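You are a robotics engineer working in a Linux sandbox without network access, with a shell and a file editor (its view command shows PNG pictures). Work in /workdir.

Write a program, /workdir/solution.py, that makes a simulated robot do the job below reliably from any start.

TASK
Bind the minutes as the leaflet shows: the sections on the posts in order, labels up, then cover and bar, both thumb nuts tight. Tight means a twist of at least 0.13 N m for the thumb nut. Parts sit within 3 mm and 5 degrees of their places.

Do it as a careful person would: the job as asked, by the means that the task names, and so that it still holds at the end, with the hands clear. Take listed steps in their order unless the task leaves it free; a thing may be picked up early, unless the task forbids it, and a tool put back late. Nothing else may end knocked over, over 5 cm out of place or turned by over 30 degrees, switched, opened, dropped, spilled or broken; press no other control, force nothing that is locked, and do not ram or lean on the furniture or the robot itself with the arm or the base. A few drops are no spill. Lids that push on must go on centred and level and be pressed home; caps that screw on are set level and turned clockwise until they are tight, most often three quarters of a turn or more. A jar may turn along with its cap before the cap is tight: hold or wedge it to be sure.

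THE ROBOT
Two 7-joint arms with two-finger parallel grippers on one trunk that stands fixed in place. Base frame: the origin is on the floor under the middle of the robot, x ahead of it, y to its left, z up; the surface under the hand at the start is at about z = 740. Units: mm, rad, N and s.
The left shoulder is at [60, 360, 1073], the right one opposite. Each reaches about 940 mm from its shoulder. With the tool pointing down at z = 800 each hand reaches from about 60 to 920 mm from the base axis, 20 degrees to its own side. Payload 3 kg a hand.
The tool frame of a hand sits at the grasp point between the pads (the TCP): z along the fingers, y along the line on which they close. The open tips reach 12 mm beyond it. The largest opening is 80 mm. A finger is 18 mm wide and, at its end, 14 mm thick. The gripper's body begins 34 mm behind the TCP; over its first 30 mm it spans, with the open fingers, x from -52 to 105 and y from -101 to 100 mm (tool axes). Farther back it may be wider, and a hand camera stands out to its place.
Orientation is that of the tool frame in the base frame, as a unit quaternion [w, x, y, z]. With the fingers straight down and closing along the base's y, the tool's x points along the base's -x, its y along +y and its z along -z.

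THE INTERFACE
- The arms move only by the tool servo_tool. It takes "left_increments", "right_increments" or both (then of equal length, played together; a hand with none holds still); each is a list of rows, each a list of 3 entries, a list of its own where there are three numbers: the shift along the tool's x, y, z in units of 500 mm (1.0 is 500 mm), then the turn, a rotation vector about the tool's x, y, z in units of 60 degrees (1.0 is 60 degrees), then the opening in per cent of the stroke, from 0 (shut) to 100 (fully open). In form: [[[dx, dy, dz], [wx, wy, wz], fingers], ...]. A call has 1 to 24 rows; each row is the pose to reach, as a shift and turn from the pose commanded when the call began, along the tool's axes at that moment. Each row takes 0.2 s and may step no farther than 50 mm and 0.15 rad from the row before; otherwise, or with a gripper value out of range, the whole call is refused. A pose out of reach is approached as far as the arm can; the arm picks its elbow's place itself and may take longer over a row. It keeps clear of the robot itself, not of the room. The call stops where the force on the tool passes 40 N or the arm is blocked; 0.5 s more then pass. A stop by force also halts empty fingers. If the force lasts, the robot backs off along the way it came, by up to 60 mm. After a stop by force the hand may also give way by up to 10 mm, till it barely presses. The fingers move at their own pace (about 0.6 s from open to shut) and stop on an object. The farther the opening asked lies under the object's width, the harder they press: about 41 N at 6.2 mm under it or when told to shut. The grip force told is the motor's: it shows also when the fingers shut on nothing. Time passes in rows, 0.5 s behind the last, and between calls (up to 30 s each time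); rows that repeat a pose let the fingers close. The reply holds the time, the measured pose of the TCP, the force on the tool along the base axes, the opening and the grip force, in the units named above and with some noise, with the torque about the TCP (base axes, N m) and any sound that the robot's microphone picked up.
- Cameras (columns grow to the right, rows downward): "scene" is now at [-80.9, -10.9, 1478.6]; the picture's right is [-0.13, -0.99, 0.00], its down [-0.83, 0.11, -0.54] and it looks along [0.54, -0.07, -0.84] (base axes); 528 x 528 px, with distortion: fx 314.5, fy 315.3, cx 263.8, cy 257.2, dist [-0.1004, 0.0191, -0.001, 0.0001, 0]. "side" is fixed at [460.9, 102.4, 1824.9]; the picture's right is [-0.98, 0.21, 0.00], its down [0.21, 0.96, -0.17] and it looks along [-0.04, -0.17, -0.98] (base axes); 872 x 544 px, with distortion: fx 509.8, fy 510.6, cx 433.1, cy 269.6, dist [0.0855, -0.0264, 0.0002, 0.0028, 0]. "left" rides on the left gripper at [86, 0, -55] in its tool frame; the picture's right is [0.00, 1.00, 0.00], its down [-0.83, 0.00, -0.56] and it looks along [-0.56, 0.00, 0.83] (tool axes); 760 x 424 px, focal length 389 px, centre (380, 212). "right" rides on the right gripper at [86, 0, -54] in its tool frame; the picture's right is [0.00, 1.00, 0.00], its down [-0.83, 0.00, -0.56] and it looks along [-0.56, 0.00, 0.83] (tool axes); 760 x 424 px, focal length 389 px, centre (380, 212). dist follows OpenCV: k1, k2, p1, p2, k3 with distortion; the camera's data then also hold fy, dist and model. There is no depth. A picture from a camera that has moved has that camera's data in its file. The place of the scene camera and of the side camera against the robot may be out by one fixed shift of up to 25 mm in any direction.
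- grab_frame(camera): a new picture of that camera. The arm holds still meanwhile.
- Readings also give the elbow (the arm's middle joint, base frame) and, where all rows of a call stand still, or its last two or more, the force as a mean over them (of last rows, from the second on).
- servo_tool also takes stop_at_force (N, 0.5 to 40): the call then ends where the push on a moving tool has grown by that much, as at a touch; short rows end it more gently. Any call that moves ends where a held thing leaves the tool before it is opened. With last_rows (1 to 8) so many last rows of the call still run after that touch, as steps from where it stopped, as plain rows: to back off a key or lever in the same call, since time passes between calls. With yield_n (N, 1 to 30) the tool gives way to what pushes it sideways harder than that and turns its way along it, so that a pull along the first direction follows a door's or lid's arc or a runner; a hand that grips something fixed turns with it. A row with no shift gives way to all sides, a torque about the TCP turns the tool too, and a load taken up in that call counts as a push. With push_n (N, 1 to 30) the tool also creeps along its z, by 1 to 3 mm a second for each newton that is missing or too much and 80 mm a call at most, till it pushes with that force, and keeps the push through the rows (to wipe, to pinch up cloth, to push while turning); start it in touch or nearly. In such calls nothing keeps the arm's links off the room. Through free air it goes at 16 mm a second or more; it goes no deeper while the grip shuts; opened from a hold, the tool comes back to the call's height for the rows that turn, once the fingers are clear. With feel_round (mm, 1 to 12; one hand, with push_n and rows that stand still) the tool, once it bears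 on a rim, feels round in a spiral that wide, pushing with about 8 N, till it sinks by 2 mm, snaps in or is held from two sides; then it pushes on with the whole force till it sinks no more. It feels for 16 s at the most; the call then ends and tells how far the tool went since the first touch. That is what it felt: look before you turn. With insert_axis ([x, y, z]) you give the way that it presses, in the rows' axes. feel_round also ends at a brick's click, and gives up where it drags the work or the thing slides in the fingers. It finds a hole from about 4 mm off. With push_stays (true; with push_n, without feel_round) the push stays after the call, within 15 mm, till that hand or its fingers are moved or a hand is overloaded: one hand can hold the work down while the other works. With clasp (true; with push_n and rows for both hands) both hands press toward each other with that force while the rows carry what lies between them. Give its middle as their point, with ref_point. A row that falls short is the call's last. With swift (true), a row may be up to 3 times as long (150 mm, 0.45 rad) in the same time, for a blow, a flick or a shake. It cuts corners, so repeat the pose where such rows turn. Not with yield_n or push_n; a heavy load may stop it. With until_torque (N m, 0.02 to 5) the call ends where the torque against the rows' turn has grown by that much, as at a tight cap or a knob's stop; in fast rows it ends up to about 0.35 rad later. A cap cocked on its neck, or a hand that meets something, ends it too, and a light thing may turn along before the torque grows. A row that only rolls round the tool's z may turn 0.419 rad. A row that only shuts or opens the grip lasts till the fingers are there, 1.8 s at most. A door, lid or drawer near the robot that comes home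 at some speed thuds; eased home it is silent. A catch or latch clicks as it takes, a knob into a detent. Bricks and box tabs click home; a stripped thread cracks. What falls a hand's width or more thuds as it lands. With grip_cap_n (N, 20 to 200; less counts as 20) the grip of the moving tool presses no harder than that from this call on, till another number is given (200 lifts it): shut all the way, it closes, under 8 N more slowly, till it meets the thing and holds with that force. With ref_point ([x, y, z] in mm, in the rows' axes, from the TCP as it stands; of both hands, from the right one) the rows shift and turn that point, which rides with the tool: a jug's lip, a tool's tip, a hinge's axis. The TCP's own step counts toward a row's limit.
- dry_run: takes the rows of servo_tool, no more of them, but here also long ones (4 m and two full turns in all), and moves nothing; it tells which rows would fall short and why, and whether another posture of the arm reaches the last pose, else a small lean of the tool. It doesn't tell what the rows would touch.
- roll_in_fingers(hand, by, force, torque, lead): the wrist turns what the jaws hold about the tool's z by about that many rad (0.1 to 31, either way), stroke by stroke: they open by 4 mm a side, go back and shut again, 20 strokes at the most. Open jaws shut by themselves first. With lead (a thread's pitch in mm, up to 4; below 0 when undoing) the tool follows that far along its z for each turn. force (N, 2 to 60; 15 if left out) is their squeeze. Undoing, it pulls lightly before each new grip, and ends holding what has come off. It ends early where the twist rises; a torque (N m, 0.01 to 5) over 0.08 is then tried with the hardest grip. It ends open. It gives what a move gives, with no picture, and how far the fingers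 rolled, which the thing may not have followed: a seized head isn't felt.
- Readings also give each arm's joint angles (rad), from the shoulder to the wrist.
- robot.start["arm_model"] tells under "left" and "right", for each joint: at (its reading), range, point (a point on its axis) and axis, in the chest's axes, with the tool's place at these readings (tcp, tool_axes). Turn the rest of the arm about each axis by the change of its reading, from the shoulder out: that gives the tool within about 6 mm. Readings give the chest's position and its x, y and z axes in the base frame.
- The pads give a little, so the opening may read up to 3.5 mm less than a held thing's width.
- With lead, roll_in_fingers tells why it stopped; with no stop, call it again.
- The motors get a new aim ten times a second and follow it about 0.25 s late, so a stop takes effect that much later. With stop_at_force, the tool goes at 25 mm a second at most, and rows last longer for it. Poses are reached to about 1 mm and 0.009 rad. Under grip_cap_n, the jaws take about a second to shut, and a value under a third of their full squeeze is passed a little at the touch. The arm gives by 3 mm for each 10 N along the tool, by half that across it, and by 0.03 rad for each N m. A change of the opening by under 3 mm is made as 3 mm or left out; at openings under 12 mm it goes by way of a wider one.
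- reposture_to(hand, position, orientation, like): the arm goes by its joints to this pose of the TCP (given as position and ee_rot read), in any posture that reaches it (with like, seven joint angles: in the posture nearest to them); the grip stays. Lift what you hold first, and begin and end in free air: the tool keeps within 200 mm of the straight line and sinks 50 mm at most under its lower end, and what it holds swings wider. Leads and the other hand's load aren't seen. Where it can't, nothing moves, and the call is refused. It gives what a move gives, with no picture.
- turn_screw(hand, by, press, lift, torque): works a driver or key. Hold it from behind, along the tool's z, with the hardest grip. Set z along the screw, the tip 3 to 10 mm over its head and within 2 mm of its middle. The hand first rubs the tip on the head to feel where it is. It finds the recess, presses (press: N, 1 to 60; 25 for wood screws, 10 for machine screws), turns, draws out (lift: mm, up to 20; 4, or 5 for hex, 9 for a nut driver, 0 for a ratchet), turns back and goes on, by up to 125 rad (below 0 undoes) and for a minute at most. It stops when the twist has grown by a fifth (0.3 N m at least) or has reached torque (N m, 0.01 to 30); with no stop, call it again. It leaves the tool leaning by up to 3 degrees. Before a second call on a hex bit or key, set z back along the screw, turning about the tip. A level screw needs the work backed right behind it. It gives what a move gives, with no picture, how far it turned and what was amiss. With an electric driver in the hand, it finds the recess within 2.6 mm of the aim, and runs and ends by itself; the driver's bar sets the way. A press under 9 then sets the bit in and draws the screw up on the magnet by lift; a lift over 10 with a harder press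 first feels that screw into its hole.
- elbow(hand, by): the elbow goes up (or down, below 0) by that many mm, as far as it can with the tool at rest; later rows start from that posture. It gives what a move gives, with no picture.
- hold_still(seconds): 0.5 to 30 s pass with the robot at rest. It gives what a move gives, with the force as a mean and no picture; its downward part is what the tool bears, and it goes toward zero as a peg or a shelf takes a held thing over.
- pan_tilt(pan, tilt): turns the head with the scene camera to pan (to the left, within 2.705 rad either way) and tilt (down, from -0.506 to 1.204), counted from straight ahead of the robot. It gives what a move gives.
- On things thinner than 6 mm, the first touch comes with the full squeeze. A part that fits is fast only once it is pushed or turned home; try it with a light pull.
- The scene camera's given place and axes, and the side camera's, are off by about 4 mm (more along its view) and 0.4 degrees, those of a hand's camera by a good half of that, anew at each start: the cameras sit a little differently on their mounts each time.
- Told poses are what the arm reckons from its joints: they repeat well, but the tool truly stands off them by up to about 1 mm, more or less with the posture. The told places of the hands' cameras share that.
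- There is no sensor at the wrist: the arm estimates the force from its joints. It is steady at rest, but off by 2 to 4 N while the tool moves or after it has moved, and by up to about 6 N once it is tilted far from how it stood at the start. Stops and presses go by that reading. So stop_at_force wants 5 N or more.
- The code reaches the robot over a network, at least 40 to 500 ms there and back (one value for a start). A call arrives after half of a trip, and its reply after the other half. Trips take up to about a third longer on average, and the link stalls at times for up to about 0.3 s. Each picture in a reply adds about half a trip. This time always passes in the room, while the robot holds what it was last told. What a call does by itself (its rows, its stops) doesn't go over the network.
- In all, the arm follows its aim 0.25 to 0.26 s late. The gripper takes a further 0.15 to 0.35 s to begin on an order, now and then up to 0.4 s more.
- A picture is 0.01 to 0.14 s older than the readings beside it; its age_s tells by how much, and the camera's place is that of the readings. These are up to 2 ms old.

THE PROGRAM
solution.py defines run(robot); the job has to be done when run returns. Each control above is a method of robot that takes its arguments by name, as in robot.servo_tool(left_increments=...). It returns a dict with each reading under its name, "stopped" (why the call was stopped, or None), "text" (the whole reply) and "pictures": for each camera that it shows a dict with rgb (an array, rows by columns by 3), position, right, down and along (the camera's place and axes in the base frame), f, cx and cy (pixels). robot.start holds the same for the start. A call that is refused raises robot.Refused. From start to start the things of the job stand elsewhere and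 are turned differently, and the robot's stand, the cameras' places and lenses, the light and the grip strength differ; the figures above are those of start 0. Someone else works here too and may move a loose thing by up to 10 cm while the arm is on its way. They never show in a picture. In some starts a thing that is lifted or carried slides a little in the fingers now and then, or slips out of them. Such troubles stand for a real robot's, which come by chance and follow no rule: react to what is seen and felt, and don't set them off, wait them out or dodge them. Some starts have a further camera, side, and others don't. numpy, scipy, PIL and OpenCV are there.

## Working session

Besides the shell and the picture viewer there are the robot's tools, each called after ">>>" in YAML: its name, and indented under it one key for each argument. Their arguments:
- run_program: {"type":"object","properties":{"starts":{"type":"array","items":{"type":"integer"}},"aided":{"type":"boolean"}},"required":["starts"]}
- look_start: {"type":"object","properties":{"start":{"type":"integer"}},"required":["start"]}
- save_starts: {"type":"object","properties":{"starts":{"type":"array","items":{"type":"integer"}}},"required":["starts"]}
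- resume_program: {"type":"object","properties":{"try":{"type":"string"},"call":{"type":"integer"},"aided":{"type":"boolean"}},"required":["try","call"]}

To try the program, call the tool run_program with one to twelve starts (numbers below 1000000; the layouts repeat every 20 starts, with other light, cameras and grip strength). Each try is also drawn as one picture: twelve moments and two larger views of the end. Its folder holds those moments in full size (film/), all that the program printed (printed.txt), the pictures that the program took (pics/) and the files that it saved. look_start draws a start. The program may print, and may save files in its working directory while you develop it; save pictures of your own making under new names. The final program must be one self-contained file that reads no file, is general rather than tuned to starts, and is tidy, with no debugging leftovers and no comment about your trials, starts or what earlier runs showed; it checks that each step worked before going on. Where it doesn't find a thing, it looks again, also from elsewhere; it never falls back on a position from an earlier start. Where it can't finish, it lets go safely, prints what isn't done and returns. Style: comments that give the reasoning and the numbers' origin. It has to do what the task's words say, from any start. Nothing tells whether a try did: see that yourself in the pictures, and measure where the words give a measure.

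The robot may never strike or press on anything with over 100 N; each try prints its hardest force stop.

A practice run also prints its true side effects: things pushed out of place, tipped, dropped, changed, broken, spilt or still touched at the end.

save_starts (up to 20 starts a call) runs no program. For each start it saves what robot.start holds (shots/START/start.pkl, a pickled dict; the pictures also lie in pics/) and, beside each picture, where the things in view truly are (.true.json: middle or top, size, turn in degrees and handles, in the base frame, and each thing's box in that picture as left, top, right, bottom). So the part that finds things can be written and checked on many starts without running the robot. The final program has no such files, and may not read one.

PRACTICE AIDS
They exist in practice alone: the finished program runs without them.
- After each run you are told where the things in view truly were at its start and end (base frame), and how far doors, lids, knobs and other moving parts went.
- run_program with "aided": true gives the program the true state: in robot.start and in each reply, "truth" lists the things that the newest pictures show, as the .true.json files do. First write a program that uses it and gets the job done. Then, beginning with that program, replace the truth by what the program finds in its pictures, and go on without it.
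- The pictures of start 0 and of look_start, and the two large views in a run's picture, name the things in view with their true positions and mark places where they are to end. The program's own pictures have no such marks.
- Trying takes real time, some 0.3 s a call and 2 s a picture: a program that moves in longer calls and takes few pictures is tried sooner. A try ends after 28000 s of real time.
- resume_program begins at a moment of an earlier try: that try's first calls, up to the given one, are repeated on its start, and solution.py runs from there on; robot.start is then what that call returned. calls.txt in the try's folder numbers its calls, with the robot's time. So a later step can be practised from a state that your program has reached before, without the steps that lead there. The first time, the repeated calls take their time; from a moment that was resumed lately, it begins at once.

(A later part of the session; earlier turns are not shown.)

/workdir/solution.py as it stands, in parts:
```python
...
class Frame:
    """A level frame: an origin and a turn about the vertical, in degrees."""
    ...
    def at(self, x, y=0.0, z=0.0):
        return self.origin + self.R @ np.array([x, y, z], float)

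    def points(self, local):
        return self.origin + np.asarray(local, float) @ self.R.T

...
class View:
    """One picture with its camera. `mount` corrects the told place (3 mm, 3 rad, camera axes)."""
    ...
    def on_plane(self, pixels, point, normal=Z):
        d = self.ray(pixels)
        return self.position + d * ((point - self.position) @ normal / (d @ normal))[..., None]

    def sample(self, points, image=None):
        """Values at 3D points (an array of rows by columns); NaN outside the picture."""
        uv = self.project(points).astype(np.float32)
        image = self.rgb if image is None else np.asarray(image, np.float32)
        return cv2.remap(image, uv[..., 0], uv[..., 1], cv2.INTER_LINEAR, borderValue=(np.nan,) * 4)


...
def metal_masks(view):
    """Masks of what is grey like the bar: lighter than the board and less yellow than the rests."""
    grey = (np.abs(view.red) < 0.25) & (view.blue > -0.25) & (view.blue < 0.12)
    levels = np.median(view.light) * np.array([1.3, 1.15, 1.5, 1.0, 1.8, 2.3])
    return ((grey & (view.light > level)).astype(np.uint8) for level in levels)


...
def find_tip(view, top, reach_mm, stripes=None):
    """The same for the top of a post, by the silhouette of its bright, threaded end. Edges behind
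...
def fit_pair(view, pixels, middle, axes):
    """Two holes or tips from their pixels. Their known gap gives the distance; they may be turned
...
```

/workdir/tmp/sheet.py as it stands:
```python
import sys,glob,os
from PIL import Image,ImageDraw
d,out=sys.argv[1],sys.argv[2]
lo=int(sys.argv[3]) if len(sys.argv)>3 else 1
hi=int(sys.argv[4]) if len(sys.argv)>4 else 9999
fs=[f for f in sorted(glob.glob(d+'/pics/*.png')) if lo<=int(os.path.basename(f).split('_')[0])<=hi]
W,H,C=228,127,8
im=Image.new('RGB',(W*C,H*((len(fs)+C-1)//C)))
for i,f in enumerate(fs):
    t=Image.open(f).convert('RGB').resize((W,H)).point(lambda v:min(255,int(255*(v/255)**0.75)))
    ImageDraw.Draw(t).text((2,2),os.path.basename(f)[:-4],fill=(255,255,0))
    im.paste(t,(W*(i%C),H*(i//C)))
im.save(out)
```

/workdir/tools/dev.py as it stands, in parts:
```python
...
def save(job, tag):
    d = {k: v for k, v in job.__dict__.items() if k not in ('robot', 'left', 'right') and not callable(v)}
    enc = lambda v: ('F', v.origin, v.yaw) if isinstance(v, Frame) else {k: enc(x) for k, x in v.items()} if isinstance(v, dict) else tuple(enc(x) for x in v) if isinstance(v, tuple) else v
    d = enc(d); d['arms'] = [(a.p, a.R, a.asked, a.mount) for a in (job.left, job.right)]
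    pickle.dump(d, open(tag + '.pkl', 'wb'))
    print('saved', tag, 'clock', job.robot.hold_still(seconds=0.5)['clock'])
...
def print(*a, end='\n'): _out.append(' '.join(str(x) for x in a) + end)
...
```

View /workdir/tmp/bar516.png

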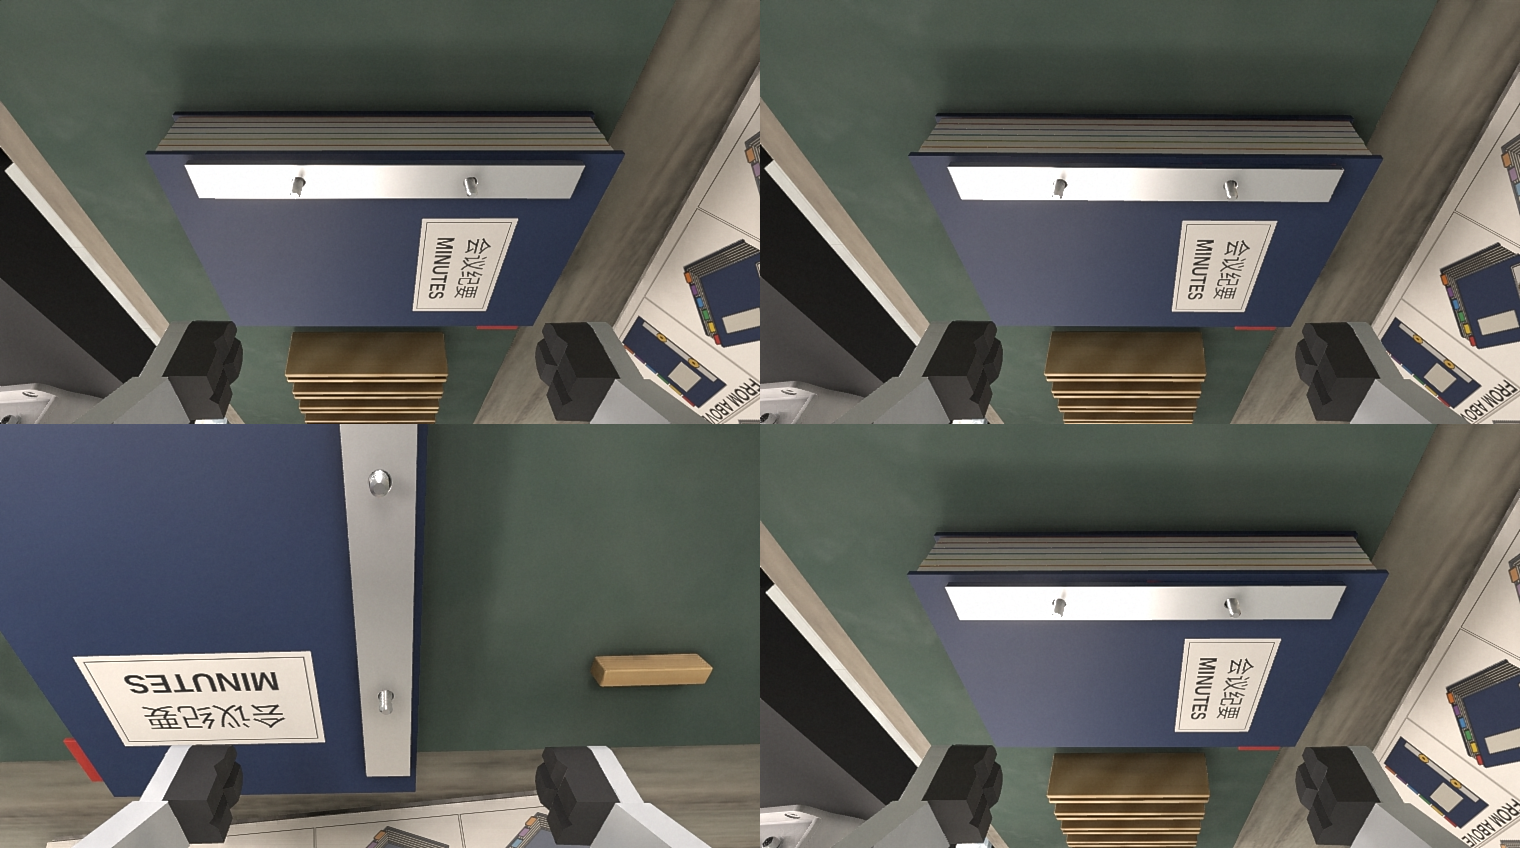

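```bash
cd /workdir; sed -n 1,160p solution.py; sed -n 463,495p solution.py; sed -n 799,903p solution.py; ls; cat mk.sh
```

```text
"""Binds the minutes: six sections in the leaflet's order, the cover, the bar and two thumb nuts.

The holes are only 0.6 mm wider than the posts, so every fit is guided by the left hand's camera,
which is first calibrated on the posts' tips. The right hand takes each sheet from the rack by its
top edge, hooks it on the tips at a slant and lets it down. The left hand lays the bar and screws
on the nuts. Each step is checked, and what slips out of a hand is sought and taken anew.

Lengths are in mm and angles in degrees, unless a comment says otherwise. Scores run from 0 to 1;
their limits lie between what the sought thing gives in a picture and what its background gives.
"""
from contextlib import suppress
from itertools import combinations, product

import cv2
import numpy as np
from scipy import ndimage
from scipy.optimize import least_squares, linear_sum_assignment, minimize
from scipy.spatial.transform import Rotation

X, Y, Z = np.eye(3)
DOWN = np.diag([-1.0, 1.0, -1.0])   # fingers down, closing along y, camera toward the robot

# Sizes of the kit in mm, as measured from pictures. Heights count from the board's top.
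BOARD_T = 9.0
BOARD_Z = 740.0 + BOARD_T           # on the table; refined from the post tips
PLATE = (216.0, 152.0)              # back and cover: along the spine, across it
PLATE_T, SECTION_T = 3.0, 5.0
SECTION = SECTION_LENGTH, SECTION_HEIGHT = 210.0, 150.0
HOLE_TO_EDGE = 138.0                # from the line of the holes to the far edge, in all sheets
POST_TO_SPINE, POST_GAP, POST_H = 14.0, 80.0, 50.0
POST_R, POST_TOP_R, POST_CHAMFER = 2.5, 1.6, 1.4
HOLE_R = 2.8
BAR, BAR_T, BAR_TOP = (180.0, 20.0), 4.0, 16.0
NUT_R, NUT_H, NUT_HOLE_R = 12.0, 14.0, 2.5
KNURL_H, COLLAR_R = 10.0, 7.0       # a nut is a knurled disc on a collar; it screws on collar first
TAB_WIDTH, TAB_HEIGHT = 35.0, 11.0
SLOT_PITCH, RACK_FACE = 39.0, 8.0   # from a slot's middle to the outer faces of its two plates
RACK_PLATE = (120.0, 40.0)
BY_RACK = 45.0                      # a sheet whose foot is this near to the first slot can lean on the rack
LEAFLET_NORMAL = np.array([-0.82, 0.0, 0.57])   # it leans back by 35 degrees
SECTIONS = 6
STUB_H = POST_H - 2 * PLATE_T - SECTIONS * SECTION_T - BAR_T    # what is left of a post over the bar
HIGH = 1120.0                       # a hand at this height clears the leaflet, the tallest thing here
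GLARE = 245                         # a grey level from which the camera clips, and colours pale
PAIR = np.array([[-POST_GAP / 2, 0, 0], [POST_GAP / 2, 0, 0]])   # two posts or holes, from their middle


class Trouble(Exception):
    """A step failed in a way that the program cannot mend."""


class Dropped(Exception):
    """What a hand held has slipped out of it."""


# ---------------------------------------------------------------- geometry

def rot(axis, degrees):
    return Rotation.from_rotvec(np.radians(degrees) * np.asarray(axis, float)).as_matrix()


def unit(v):
    return np.asarray(v, float) / np.linalg.norm(v)


def yaw_of(axes):
    return float(np.degrees(np.arctan2(axes[1, 0], axes[0, 0])))


def angle_between(R0, R1):
    return float(np.linalg.norm(Rotation.from_matrix(R0.T @ R1).as_rotvec()))


class Frame:
    """A level frame: an origin and a turn about the vertical, in degrees."""

    def __init__(self, origin, yaw=0.0):
        self.origin, self.yaw = np.array(origin, float), float(yaw)
        self.R = rot(Z, yaw)

    def at(self, x, y=0.0, z=0.0):
        return self.origin + self.R @ np.array([x, y, z], float)

    def points(self, local):
        return self.origin + np.asarray(local, float) @ self.R.T

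    def local(self, p):
        return (np.asarray(p, float) - self.origin) @ self.R


def between(a, b):
    """The frame halfway between two points, with its x toward the second."""
    return Frame((a + b) / 2, np.degrees(np.arctan2(b[1] - a[1], b[0] - a[0])))


# ---------------------------------------------------------------- pictures

def tint(rgb):
    """Log of red and of blue over green: a colour apart from its brightness."""
    rgb = np.log(np.asarray(rgb, np.float32) + 4.0)
    return rgb[..., ::2] - rgb[..., 1:2]


class View:
    """One picture with its camera. `mount` corrects the told place (3 mm, 3 rad, camera axes)."""

    def __init__(self, picture, mount=np.zeros(6)):
        self.picture = picture
        self.rgb = np.asarray(picture["rgb"], np.float32)
        self.smooth = cv2.GaussianBlur(self.rgb, (0, 0), 0.6)
        self.red, self.blue = np.moveaxis(tint(self.smooth), -1, 0)
        self.light = self.smooth.mean(-1)
        self.glare = self.smooth[..., 1] > GLARE
        self.f = np.array([picture["f"], picture.get("fy", picture["f"])], float)
        self.c = np.array([picture["cx"], picture["cy"]], float) - 0.5   # pixel centres
        self.told_axes = np.array([picture[k] for k in ("right", "down", "along")], float).T
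        self.told_position = np.array(picture["position"], float)
        self.set_mount(mount)

    def set_mount(self, mount):
        self.position = self.told_position + self.told_axes @ mount[:3]
        self.axes = self.told_axes @ Rotation.from_rotvec(mount[3:]).as_matrix()

    def project(self, points):
        q = (np.asarray(points, float) - self.position) @ self.axes
        return q[..., :2] / np.maximum(q[..., 2:], 1e-3) * self.f + self.c

    def pixels_for(self, mm, point):
        """How many whole pixels cover this length at the point's distance."""
        return int(np.ceil(mm * self.f[0] / ((point - self.position) @ self.axes[:, 2])))

    def pixels(self):
        """Each pixel's column and row."""
        return np.dstack(np.indices(self.light.shape)[::-1])

    def ray(self, pixels):
        q = (np.asarray(pixels, float) - self.c) / self.f
        return np.concatenate([q, np.ones(q.shape[:-1] + (1,))], -1) @ self.axes.T

    def on_plane(self, pixels, point, normal=Z):
        d = self.ray(pixels)
        return self.position + d * ((point - self.position) @ normal / (d @ normal))[..., None]

    def sample(self, points, image=None):
        """Values at 3D points (an array of rows by columns); NaN outside the picture."""
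        uv = self.project(points).astype(np.float32)
        image = self.rgb if image is None else np.asarray(image, np.float32)
        return cv2.remap(image, uv[..., 0], uv[..., 1], cv2.INTER_LINEAR, borderValue=(np.nan,) * 4)


# ---------------------------------------------------------------- arms

CAMERA_AT = np.array([86.0, 0.0, -55.0])                    # in the tool frame, from the robot's data
CAMERA_AXES = rot(Y, -34.2) @ rot(Z, 90)                    # right, down, along in the tool frame


def camera_pose(eye, target, right):
    """The tool pose that puts the hand camera at `eye`, looking at `target`."""
    along = unit(np.asarray(target, float) - eye)
    right = unit(right - along * (right @ along))
def find_hole(view, centre, reach_mm, radius=HOLE_R, axes=np.eye(3)):
    """The pixel of a round hole's middle, sought round the guess `centre`, and the fit's score."""
    pixels, normals = outline(view, circle(centre, radius, axes), 36)
    shift, score = fit_outline(view.smooth, pixels, normals, view.pixels_for(reach_mm, centre))
    return view.project(centre) + shift, score


def find_tip(view, top, reach_mm, stripes=None):
    """The same for the top of a post, by the silhouette of its bright, threaded end. Edges behind
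    it that run in the direction `stripes`, such as a label's, are taken out of the picture first."""
    body = np.vstack([circle(top, POST_TOP_R), circle(top - POST_CHAMFER * Z, POST_R),
                      circle(top - 8 * Z, POST_R)])
    pixels, normals = outline(view, body)
    aim, image = view.project(top), view.smooth
    keep = normals @ unit(view.project(top - Z) - aim) < 0.35
    if stripes is not None:
        step, size = view.project(top + stripes) - aim, image.shape[1::-1]
        beside = [cv2.warpAffine(image, np.column_stack([np.eye(2), mm * step]), size)
                  for mm in (-13, -7, 7, 13)]
        image = image - np.median(beside + [image], 0)
    shift, score = fit_outline(image, pixels[keep], normals[keep], view.pixels_for(reach_mm, top))
    return aim + shift, score


def find_stub(view, top, reach_mm):
    """The same for a post that stands out of the bar. Against that bright ground a turn of its thread
    can pass for its top, so it is first placed by its whole outline, with the rim of the bar's hole."""
    body = np.vstack([circle(top, POST_TOP_R), circle(top - POST_CHAMFER * Z, POST_R),
                      circle(top - STUB_H * Z, HOLE_R)])
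    shift, score = fit_outline(view.smooth, *outline(view, body), view.pixels_for(reach_mm, top))
    return find_tip(view, view.on_plane(view.project(top) + shift, top), 0.3)[0], score


class Bench:
    """What is known of the things on the board, and how it is found out."""

    def __init__(self, robot):
        self.robot = robot
        self.left, self.right = Arm(robot, "left"), Arm(robot, "right")
        self.floor = BOARD_Z        # height of the board's top
        self.tops = ["navy"]        # colour of the uppermost sheet on the posts; two while in doubt
        self.stack = PLATE_T        # height of the sheets on the posts, with the back
        self.posts = None           # frame between the two tips; its y points to the spine
        self.home = None            # where that frame was at first
        self.rack = None            # frame on the board, in the slot nearest to the binder
        self.slots = {}             # colour: (frame on the top edge, x of the tab), while in the rack
        self.rests = None           # frame on the bar's top while it lay on its rests
        self.bar = None             # the same frame, as long as the bar is loose
        self.nuts = []              # tops of the loose nuts
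        self.nut_on = [False, False]
        self.tumbled = False        # whether a nut has fallen, so that it may lie any way up
        self.nut_yaw = 0            # the hand's yaw for a nut, where the room leaves a choice

    def look_from(self, arm, eye, target, right, height, **options):
        """A picture tells its own place, so it does no harm if the arm falls a little short."""
        arm.travel(*camera_pose(np.array(eye, float), target, right), height, exact=False, **options)
        return arm.look()

    def park(self, arm):
        """Far enough out that the other hand is free over the whole board."""
        y = self.home.origin[1] if self.home else 0.0
        arm.travel(np.array([420.0, y + 400 if arm is self.left else y - 600, HIGH]), DOWN, HIGH, exact=False)

    def board(self, x, y, z=0.0):
        """A point over the board, counted from the posts' first place."""
        return self.home.at(x, y, z - POST_H)

    # ------------------------------------------------------------ the binder

    def find_binder(self):
        """Finds the binder from high above, by the sheet on top. The first search begins in the
        middle of the table's part that both arms reach."""
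        self.park(self.right)
        near = np.array([480.0, 80.0]) if self.posts is None else self.posts.at(0, -60)[:2]
        for x, y in near + [(0, 0), (0, -140), (120, -20), (-100, -20), (0, 140)]:
            view = self.look_from(self.left, [x - 100, y, self.floor + 480], [x, y, self.floor], Y, HIGH)
            for colour in self.tops:
                spine = find_spine(view, colour, self.floor + self.stack)
                if spine is not None:
                    self.posts = Frame(spine.at(0, -POST_TO_SPINE, POST_H - self.stack), spine.yaw)
                    return
        raise Trouble("the binder is not in sight")

    def is_over_binder(self, point):
        x, y, _ = self.posts.local(point)
        return abs(x) < PLATE[0] / 2 and -HOLE_TO_EDGE < y < POST_TO_SPINE

    def watch_pose(self):
        """From here the left camera looks along the holes of a tilted sheet, clear of the right hand."""
        return camera_pose(self.posts.at(0, 118, 130), self.posts.at(0, -12, 0), self.posts.R @ X)

    def feel_tips(self, P):
        """Steep views leave the height in doubt by 2 mm, so two fingertips rest on the posts' tips."""
        hand = self.left
        hand.asked = POST_GAP - FINGER[1]
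        hand.travel(P.at(0, 0, FINGER_TIP + 8), P.R @ ACROSS, P.origin[2] + 45)
        hand.lift(-12, step=3.0, settle=2)
        height, touched = hand.p_now[2] - FINGER_TIP, hand.p_now[2] - hand.p[2] > 0.8
        hand.asked = 80.0
        hand.lift(40)
        return height if touched else None

    def calibrate(self):
        """The left camera sits some mm off its told place, and the posts want half a mm. Seen from
        four sides, the two tips tell both where they are and where the camera is."""
        P, views = self.posts, []
        for p, R in ((P.at(15, 0, 45), P.R @ DOWN), (P.at(0, -15, 45), P.R @ ACROSS),
                     (P.at(-15, 0, 45), P.R @ rot(Z, -150) @ DOWN), self.watch_pose()):
            self.left.travel(p, R, P.origin[2] + (45 if views else 150), exact=False, settle=3)
            views.append(self.left.look())

        def tips_at(q):
            for view in views:
                view.set_mount(q[:6])
            return Frame(q[6:9], q[9]).points(PAIR)

        def miss(q, height, doubt):
            tips = tips_at(q)
            seen = np.ravel([view.project(tips) - at for view, at in zip(views, pixels)])
            # In units of what is to be expected: 0.5 px, and 2.5 mm and 0.004 rad for the mount.
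            return np.r_[seen / 0.5, q[:3] / 2.5, q[3:6] / 0.004, (q[8] - height) / doubt]

        def solve(q, height, doubt):
            return least_squares(miss, q, x_scale="jac", loss="soft_l1", f_scale=2.0, args=(height, doubt))
        # The second round seeks the tips only where the first puts them; that mends a false find.
        q = np.r_[self.left.mount, P.origin, P.yaw]
        for reach in (8.0, 3.0):
            tips = tips_at(q)
            pixels = [[find_tip(view, top, reach)[0] for top in tips] for view in views]
            fit = solve(q, P.origin[2], 2.0)
            q = fit.x
        height = self.feel_tips(Frame(q[6:9], q[9])) if np.abs(fit.fun).max() < 5 else None
        if height is None:
            return False
        q = solve(q, height, 0.15).x
        self.left.mount, self.posts, self.floor = q[:6], Frame(q[6:9], q[9]), height - POST_H
        return True

__pycache__
mk.sh
pics
runs
shots
solution.py
src
src_bak_a
start0
tmp
tools
#!/bin/sh
# usage: mk.sh [experiment]; without one, the final program
cd /workdir
if [ -n "$1" ]; then cat src/[a-y]_*.py tools/dev.py tools/$1.py > solution.py; else cat src/[a-z]_*.py | grep -v '# DBG$' > solution.py; fi
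python -m py_compile solution.py
```

```bash
cd /workdir; ls src tools; cat > tmp/barchk.py <<'E'
import sys,json,numpy as np
sys.path.insert(0,'/workdir')
from PIL import Image
import solution as S
from scipy.optimize import least_squares
def load(d,n,mount=np.zeros(6)):
    p=json.load(open(f'{d}/pics/{n:03d}_left.json')); p['rgb']=np.array(Image.open(f'{d}/pics/{n:03d}_left.png').convert('RGB'))
    return S.View(p,mount)
d='runs/097_start516'
for n in (255,271,275,291):
    v=load(d,n)
    # the pose that the program aimed at tells its guess of the posts
    R=v.axes; right=R[:,0]; yaw=np.degrees(np.arctan2(right[1],right[0]))
    P=S.Frame([0,0,0],yaw); P=S.Frame(v.position-P.at(0,118,130),yaw)
    found=[S.find_tip(v,t,5.0,P.R@S.X) for t in P.points(S.PAIR)]
    px=np.array([p for p,_ in found])
    seen,turn=S.fit_pair(v,px,P.origin,P.R)
    Q=S.Frame(v.on_plane(px,P.origin).mean(0),P.yaw+turn)
    top=S.Frame(Q.at(0,0,36+4-50),Q.yaw)
    grid=top.points([[[x,y,0] for x in range(-76,77,4)] for y in (-7,7,-14,14)])
    print(n,P.origin.round(1),round(yaw,2),px.round(1).tolist(),[round(s,2) for _,s in found],round(seen[2]-P.origin[2],2),round(turn,2))
    print('   ',[np.mean(v.sample(grid,m)>0.5,1).round(2).tolist() for m in S.metal_masks(v)])
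    print('   red',np.nanpercentile(v.sample(grid,v.red)[:2],[5,50,95]).round(2),'blue',np.nanpercentile(v.sample(grid,v.blue)[:2],[5,50,95]).round(2))
E
python3 tmp/barchk.py
```

```text
src:
a_core.py
b_see.py
c_find.py
d_job.py
e_fallen.py
f_sheets.py
g_nuts.py
z_run.py

tools:
al.py
crop.py
dev.py
e1.py
e2.py
e3.py
e4.py
e5.py
edit.py
eh.py
lg.py
lib0.py
mar.py
mont.py
pk.py
summ.py
t1.py
t10.py
t11.py
t12.py
t13.py
t14.py
t15.py
t16.py
t17.py
t18.py
t19.py
t2.py
t20.py
t21.py
t22.py
t23.py
t24.py
t25.py
t3.py
t30.py
t31.py
t32.py
t33.py
t34.py
t35.py
t36.py
t4.py
t5.py
t6.py
t7.py
t8.py
t9.py
t_tab.py
x1.py
x10.py
x11.py
x12.py
x13.py
x14.py
x15.py
x16.py
x17.py
x18.py
x19.py
x2.py
x20.py
x3.py
x4.py
x5.py
x6.py
x7.py
x8.py
x9.py
255 [474.   81.7 796.9] -0.37 [[295.2, 193.6], [473.8, 193.5]] [0.79, 0.76] 0.85 -0.04
    [[0.1, 0.0, 0.0, 0.0], [0.1, 0.0, 0.0, 0.0], [0.1, 0.0, 0.0, 0.0], [0.1, 0.0, 0.0, 0.0], [0.03, 0.0, 0.0, 0.0], [0.03, 0.0, 0.0, 0.0]]
   red [-0.13 -0.06 -0.01] blue [0.12 0.21 0.3 ]
271 [474.7  81.7 797.3] -0.41 [[296.5, 191.6], [472.7, 196.0]] [0.75, 0.58] -1.13 -1.98
    [[1.0, 0.95, 0.26, 0.0], [1.0, 0.95, 0.26, 0.0], [1.0, 0.85, 0.23, 0.0], [1.0, 0.95, 0.36, 0.0], [1.0, 0.85, 0.13, 0.0], [0.67, 0.51, 0.13, 0.0]]
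   red [-0.    0.02  0.04] blue [-0.04 -0.03  0.  ]
275 [474.4  84.4 797.6] -0.02 [[298.2, 193.8], [473.2, 198.2]] [0.74, 0.64] -1.01 -1.96
    [[1.0, 1.0, 0.15, 0.0], [1.0, 1.0, 0.26, 0.0], [1.0, 0.9, 0.15, 0.0], [1.0, 1.0, 0.38, 0.0], [0.97, 0.87, 0.03, 0.0], [0.67, 0.54, 0.03, 0.0]]
   red [-0.    0.02  0.04] blue [-0.04 -0.03  0.  ]
291 [473.6  81.1 797.4] -0.53 [[298.0, 188.0], [475.6, 191.3]] [0.74, 0.6] -0.84 -1.52
    [[1.0, 0.77, 0.36, 0.0], [1.0, 0.77, 0.36, 0.0], [0.97, 0.62, 0.36, 0.0], [1.0, 0.77, 0.38, 0.0], [0.95, 0.62, 0.18, 0.0], [0.64, 0.28, 0.18, 0.0]]
   red [-0.    0.02  0.04] blue [-0.04 -0.01  0.05]
```

```bash
cd /workdir; ls runs/096_start512; grep -n -i "bar" runs/096_start512/out.txt | head; grep -n "DBG" src/g_nuts.py src/d_job.py | head -40; for d in runs/08[5-9]_* runs/09[0-6]_*; do [ -f $d/out.txt ] && echo "$d $(grep -c -i 'bar' $d/out.txt)"; done | awk '{print $2}' | sort -n | uniq -c
```

```text
calls.txt
drop_207.pkl
end.pkl
film
film.png
log.pkl
out.txt
pics
printed.txt
solution.py
141:bar grip [0.  0.  4.5] 18.518140104565077
145:STEP the bar 459
src/g_nuts.py:19:        print("above", hand.p_now - touch)  # DBG
src/g_nuts.py:22:        print("sunk", hand.p_now - touch, hand.force)  # DBG
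src/g_nuts.py:27:            print("felt", hand.p_now - touch, hand.force)  # DBG
src/g_nuts.py:38:        print("pair", guess.local((a + b) / 2).round(1), round(np.linalg.norm(b - a), 1), [round(s, 2) for _, s in found])  # DBG
src/g_nuts.py:54:        print("sloped", self.posts.local([a, b]).round(1), np.linalg.norm(b - a).round(1))  # DBG
src/g_nuts.py:79:        print("bar grip", (p - middle) @ axes, room(points, p, R))  # DBG
src/g_nuts.py:149:        print("righting", lean, round(yaw_of(-R)), self.posts.local(middle))  # DBG
src/g_nuts.py:183:        print("nut grip", hand.opening, grip, hand.reply["left_grasp_force"])  # DBG
src/g_nuts.py:206:                print("DROPPED")  # DBG
src/g_nuts.py:228:                print("tip", view.on_plane(pixel, tip) - tip, round(score, 2))  # DBG
src/g_nuts.py:238:                print("DROPPED")  # DBG
src/g_nuts.py:265:        print("tight", hand.reply["stopped"], [l for l in hand.reply["text"].split("\n") if "rolled" in l])  # DBG
src/g_nuts.py:302:            print("set nut", seen - top, round(score, 2))  # DBG
src/g_nuts.py:327:        print(order)  # DBG
src/g_nuts.py:340:            print("---", colour)  # DBG
src/d_job.py:135:            print("calibration", q.round(3), np.abs(fit.fun).max().round(1))  # DBG
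src/d_job.py:140:        print("calibration", q.round(3))  # DBG
src/d_job.py:151:        print("posts", (seen - P.origin).round(1), round(turn, 2), [round(s, 2) for _, s in found])  # DBG
src/d_job.py:205:            print("rack", edges[0].origin, first.yaw, gaps[which, names].round(), np.array(tabs))  # DBG
src/d_job.py:237:                    print("strip", strip.origin, strip.yaw, np.round(scores, 2))  # DBG
src/d_job.py:241:                        print("level", middle[2] - self.floor)  # DBG
src/d_job.py:272:        print("nut", top - guess, round(score, 2))  # DBG
     12 0
     67 2
      2 3
      1 4
```

```bash
cd /workdir; for d in runs/08[5-9]_* runs/09[0-6]_*; do [ -f $d/out.txt ] && [ $(grep -c -i 'bar' $d/out.txt) -gt 2 ] && { echo "== $d"; sed -n '/STEP the cover/,/STEP the bar/p' $d/out.txt; }; done; echo; echo "posts line at the bar check:"; for d in runs/08[5-9]_* runs/09[0-6]_*; do [ -f $d/out.txt ] && sed -n '/STEP the cover/,/STEP the bar/p' $d/out.txt | grep "^posts" | tail -1; done | sed 's/[][]/ /g; s/np.float[0-9]*//g' | awk '{print $5}' | sort -g | tr '\n' ' '; cat tools/dev.py
```

```text
== runs/086_start428
STEP the cover 398
pair [ 0.1 -0.3  0. ] 80.0 [0.59, 0.7]
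pair [ 0.  -1.1  0. ] 80.0 [0.49, 0.67]
bar grip [0.  0.  4.5] 18.513790701043032
!! 406 lift_to stopped in row 5 (left hand): the held thing left the tool; the commanded pose is now the  []
posts [-0.3  0.6  0.2] -0.09 [0.73, 0.74]
strip [617.83 205.24 764.8 ] 6.197906375774682 [0.72 0.71]
level 16.113826640004504
posts [0.2 0.1 0.5] -0.02 [0.74, 0.75]
pair [0.1 0.  0. ] 80.2 [0.55, 0.69]
pair [0.4 0.2 0. ] 80.3 [0.5, 0.69]
bar grip [0.  0.  4.5] 18.513790701043032
sunk [-0.13 -0.45 -4.49] [-1.  -2.5  1.2]
posts [-0.  -0.2  0.5] 0.44 [0.69, 0.64]
STEP the bar 427
== runs/086_start448
STEP the cover 286
pair [-0.2 -0.2  0. ] 80.2 [0.62, 0.73]
pair [-0.8 -0.9  0. ] 80.3 [0.51, 0.73]
bar grip [0.  0.  4.5] 18.52837090026719
sunk [ 0.11  0.49 -6.77] [-0.2  1.3 -1.5]
posts [ 1.1 -0.6 -2. ] -1.84 [0.72, 0.67]
posts [ 1.2 -0.5 -2.3] -1.82 [0.62, 0.6]
posts [-0.4 -0.6 -2.1] -1.75 [0.69, 0.68]
posts [-1.  -2.  -3.8] -1.51 [0.6, 0.78]
posts [-0.6  0.3 -1.3] -1.62 [0.64, 0.57]
FAILED at call 315 n.py", line 1574, in lay_bar
    if self.bar_is_on():
       ~~~~~~~~~~~~~~^^
  File "solution.py", line 1580, in bar_is_on
    view = self.measure_posts()
  File "solution.py", line 896, in measure_posts
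    raise Trouble("the posts are not in sight")
<run_path>.Trouble: the posts are not in sight

saved end clock 563.5
== runs/096_start506
STEP the cover 360
pair [ 0.3 -0.2  0. ] 80.4 [0.67, 0.79]
pair [-0.7 -0.3  0. ] 80.2 [0.5, 0.68]
bar grip [0.  0.  4.5] 18.497863646401925
!! 368 lift_to stopped in row 4 (left hand): the held thing left the tool; the commanded pose is now the  []
posts [-0.   0.2  0.5] -0.06 [0.8, 0.87]
strip [469.42 108.71 764.4 ] -2.55337000187227 [0.75 0.77]
level 17.107539151235187
posts [-0.1  0.4  0.2] -0.21 [0.81, 0.87]
pair [ 0.5 -0.   0. ] 80.5 [0.76, 0.79]
pair [-1.   0.2  0. ] 80.0 [0.54, 0.66]
bar grip [0.  0.  4.5] 18.49786364640192
above [-0.08  0.11  3.6 ]
sunk [-0.28  0.31 -4.2 ] [-0.1 -0.9  1.9]
posts [ 0.4 -0.3 -1.5] -1.71 [0.71, 0.64]
STEP the bar 389

posts line at the bar check:
-2.71 -2.44 -2.33 -2.26 -2.19 -2.19 -2.15 -2.14 -2.13 -2.03 -2.02 -1.94 -1.93 -1.89 -1.89 -1.84 -1.75 -1.71 -1.71 -1.68 -1.62 -1.62 -1.55 -1.48 -1.46 -1.42 -1.15 -0.91 -0.61 -0.61 -0.4 -0.35 -0.13 0.0 0.07 0.11 0.16 0.22 0.24 0.25 0.26 0.26 0.29 0.3 0.33 0.34 0.35 0.38 0.39 0.44 0.48 0.5 0.51 0.51 0.57 0.64 0.71 0.84 0.88 0.9 0.92 0.97 1.15 1.26 1.48 1.5 1.52 1.68 2.34 2.57 

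import pickle, traceback
def save(job, tag):
    d = {k: v for k, v in job.__dict__.items() if k not in ('robot', 'left', 'right') and not callable(v)}
    enc = lambda v: ('F', v.origin, v.yaw) if isinstance(v, Frame) else {k: enc(x) for k, x in v.items()} if isinstance(v, dict) else tuple(enc(x) for x in v) if isinstance(v, tuple) else v
    d = enc(d); d['arms'] = [(a.p, a.R, a.asked, a.mount) for a in (job.left, job.right)]
    pickle.dump(d, open(tag + '.pkl', 'wb'))
    print('saved', tag, 'clock', job.robot.hold_still(seconds=0.5)['clock'])
def restore(robot, path):
    job = Job(robot); d = pickle.load(open(path, 'rb'))
    dec = lambda v: (Frame(v[1], v[2]) if len(v) == 3 and isinstance(v[0], str) and v[0] == 'F' else tuple(dec(x) for x in v)) if isinstance(v, tuple) else {k: dec(x) for k, x in v.items()} if isinstance(v, dict) else v
    for a, s in zip((job.left, job.right), d.pop('arms')): a.p, a.R, a.asked, a.mount = s
    job.__dict__.update(dec(d))
    if hasattr(job, 'top'): job.tops = [job.top]
    return job
def T(arm, name):
    return [(t['centre'], t.get('yaw'), t.get('tilt'), t.get('foot_top_z')) for t in arm.reply.get('truth', []) if name in t['name']]
np.set_printoptions(precision=2, suppress=True, linewidth=200)
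class Logged:
    def __init__(s, robot): s._r = robot; s.log = []; s.start = robot.start; s.Refused = robot.Refused; s.n = 0
    def __getattr__(s, name):
        f = getattr(s._r, name)
        def g(**kw):
            r = f(**kw); s.n += 1
            fr = traceback.extract_stack()[:-1]
            where = [x.name for x in fr if x.name not in ('play', 'follow', 'go', 'travel', 'run', 'do', '<module>', 'lift', 'fingers', 'look')][-2:]
            s.log.append(dict(n=s.n, name=name, where=where, kw={k: v for k, v in kw.items() if 'incr' not in k}, reply={k: v for k, v in r.items() if k not in ('pictures',)}))
            if r.get('stopped') or 'sound' in r.get('text', '') or 'heard' in r.get('text', ''): print('!!', s.n, where[-1], str(r.get('stopped'))[:90], [l for l in r['text'].split('\n') if 'sound' in l or 'heard' in l])
            return r
        return g
    def dump(s): pickle.dump(s.log, open('log.pkl', 'wb'))
import builtins
_out = []
def print(*a, end='\n'): _out.append(' '.join(str(x) for x in a) + end)
def restore_any(robot):
    import glob
    best = None
    for f in glob.glob('/workdir/runs/*/end.pkl') + glob.glob('/workdir/runs/*/drop_*.pkl'):
        a = pickle.load(open(f, 'rb'))['arms']
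        e = np.linalg.norm(a[0][0] - robot.start['left_position']) + np.linalg.norm(a[1][0] - robot.start['right_position'])
        if best is None or e < best[0]: best = e, f
    print('state', best)
    return restore(robot, best[1])
def finish(robot, tail=900):
    robot.dump(); open('out.txt', 'w').write(''.join(_out)); builtins.print(''.join(_out)[-tail:])
def true_sheet(job, colour, reply=None):
    reply = reply or job.robot.log[-1]['reply']
    t = [x for x in reply.get('truth', []) if (colour if colour != 'navy' else 'cover') in x['name']]
    return t[0] if t else None
```

```bash
cd /workdir; python3 tmp/sheet.py runs/097_start515 tmp/a.png 106 154; python3 tmp/sheet.py runs/097_start517 tmp/b.png 24 48; python3 tmp/sheet.py runs/097_start523 tmp/c.png 270 400;  python3 tmp/sheet.py runs/097_start523 tmp/d.png 90 126; python3 tmp/sheet.py runs/097_start522 tmp/e.png 77 112; python3 - <<'E'
from PIL import Image
a=[Image.open(f'/workdir/tmp/{n}.png') for n in 'abcde']
im=Image.new('RGB',(a[0].width,sum(t.height+8 for t in a)),(255,255,255)); y=0
for t in a: im.paste(t,(0,y)); y+=t.height+8
im.save('/workdir/tmp/rest.png')
E
sed -n 270,300p runs/097_start523/calls.txt | tr '\n' ';'; echo; sed -n 290,312p runs/097_start524/calls.txt | tr '\n' ';'; echo;  sed -n 26,42p runs/097_start519/calls.txt | tr '\n' ';'; echo; sed -n 40,66p runs/097_start525/calls.txt | tr '\n' ';'
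```

```text
270 459.2 s servo_tool;271 460.6 s servo_tool;272 463.7 s servo_tool;273 465.5 s servo_tool;274 468.8 s servo_tool;275 470.9 s servo_tool;276 472.8 s servo_tool;277 473.8 s servo_tool;278 477.0 s servo_tool;279 478.5 s servo_tool;280 481.6 s servo_tool;281 483.2 s servo_tool;282 484.1 s servo_tool;283 487.2 s servo_tool;284 488.7 s servo_tool;285 492.0 s servo_tool;286 493.5 s servo_tool;287 494.5 s servo_tool;288 498.4 s servo_tool;289 500.6 s servo_tool;290 503.8 s servo_tool;291 505.5 s servo_tool;292 506.4 s servo_tool;293 510.3 s servo_tool;294 512.6 s servo_tool;295 515.7 s servo_tool;296 517.2 s servo_tool;297 518.1 s servo_tool;298 521.3 s servo_tool;299 522.6 s servo_tool;300 525.8 s servo_tool;
290 466.8 s servo_tool;291 469.7 s servo_tool;292 470.9 s servo_tool;293 473.9 s servo_tool;294 475.4 s servo_tool;295 476.2 s servo_tool;296 479.2 s servo_tool;297 480.5 s servo_tool;298 483.5 s servo_tool;299 484.9 s servo_tool;300 485.7 s servo_tool;301 488.6 s servo_tool;302 489.8 s servo_tool;303 492.8 s servo_tool;304 494.2 s servo_tool;305 494.9 s servo_tool;306 497.9 s servo_tool;307 499.3 s servo_tool;308 502.2 s servo_tool;309 503.6 s servo_tool;310 504.4 s servo_tool;311 507.3 s servo_tool;312 508.5 s servo_tool;
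26 42.6 s servo_tool;27 44.4 s servo_tool;28 45.9 s servo_tool;29 50.3 s servo_tool;30 50.4 s grab_frame;31 50.7 s dry_run;32 53.9 s servo_tool;33 54.0 s grab_frame;34 57.2 s servo_tool;35 57.3 s grab_frame;36 60.1 s servo_tool;37 62.0 s servo_tool;38 63.8 s servo_tool;39 65.4 s servo_tool;40 67.2 s servo_tool;41 68.6 s servo_tool;42 70.0 s servo_tool;
40 79.4 s servo_tool;41 81.4 s servo_tool;42 84.3 s servo_tool;43 84.7 s dry_run;44 87.8 s servo_tool;45 90.0 s servo_tool;46 91.9 s servo_tool;47 95.0 s servo_tool;48 100.0 s servo_tool;49 100.4 s grab_frame;50 102.3 s servo_tool;51 102.6 s grab_frame;52 107.1 s servo_tool;53 107.5 s grab_frame;54 111.9 s servo_tool;55 116.2 s servo_tool;56 116.6 s grab_frame;57 118.6 s servo_tool;58 123.0 s servo_tool;59 124.5 s servo_tool;60 126.7 s servo_tool;61 127.1 s grab_frame;62 129.3 s servo_tool;63 129.7 s grab_frame;64 133.1 s servo_tool;65 133.5 s grab_frame;66 135.8 s servo_tool;
```

View /workdir/tmp/rest.png

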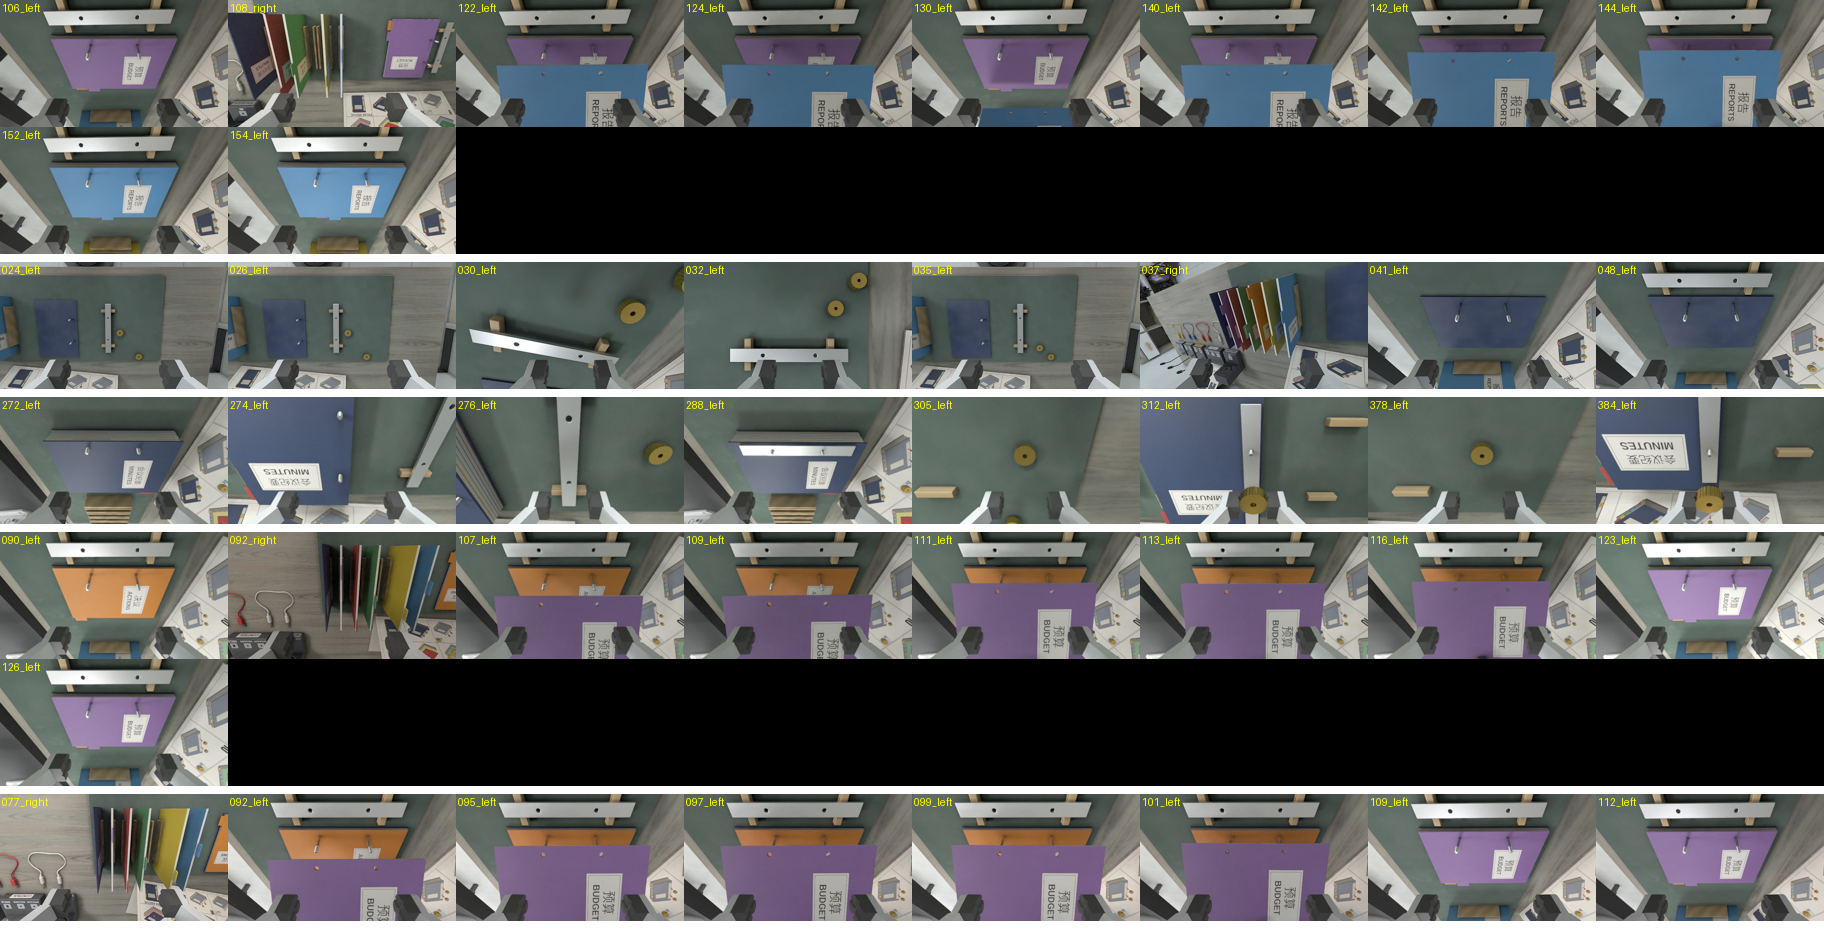

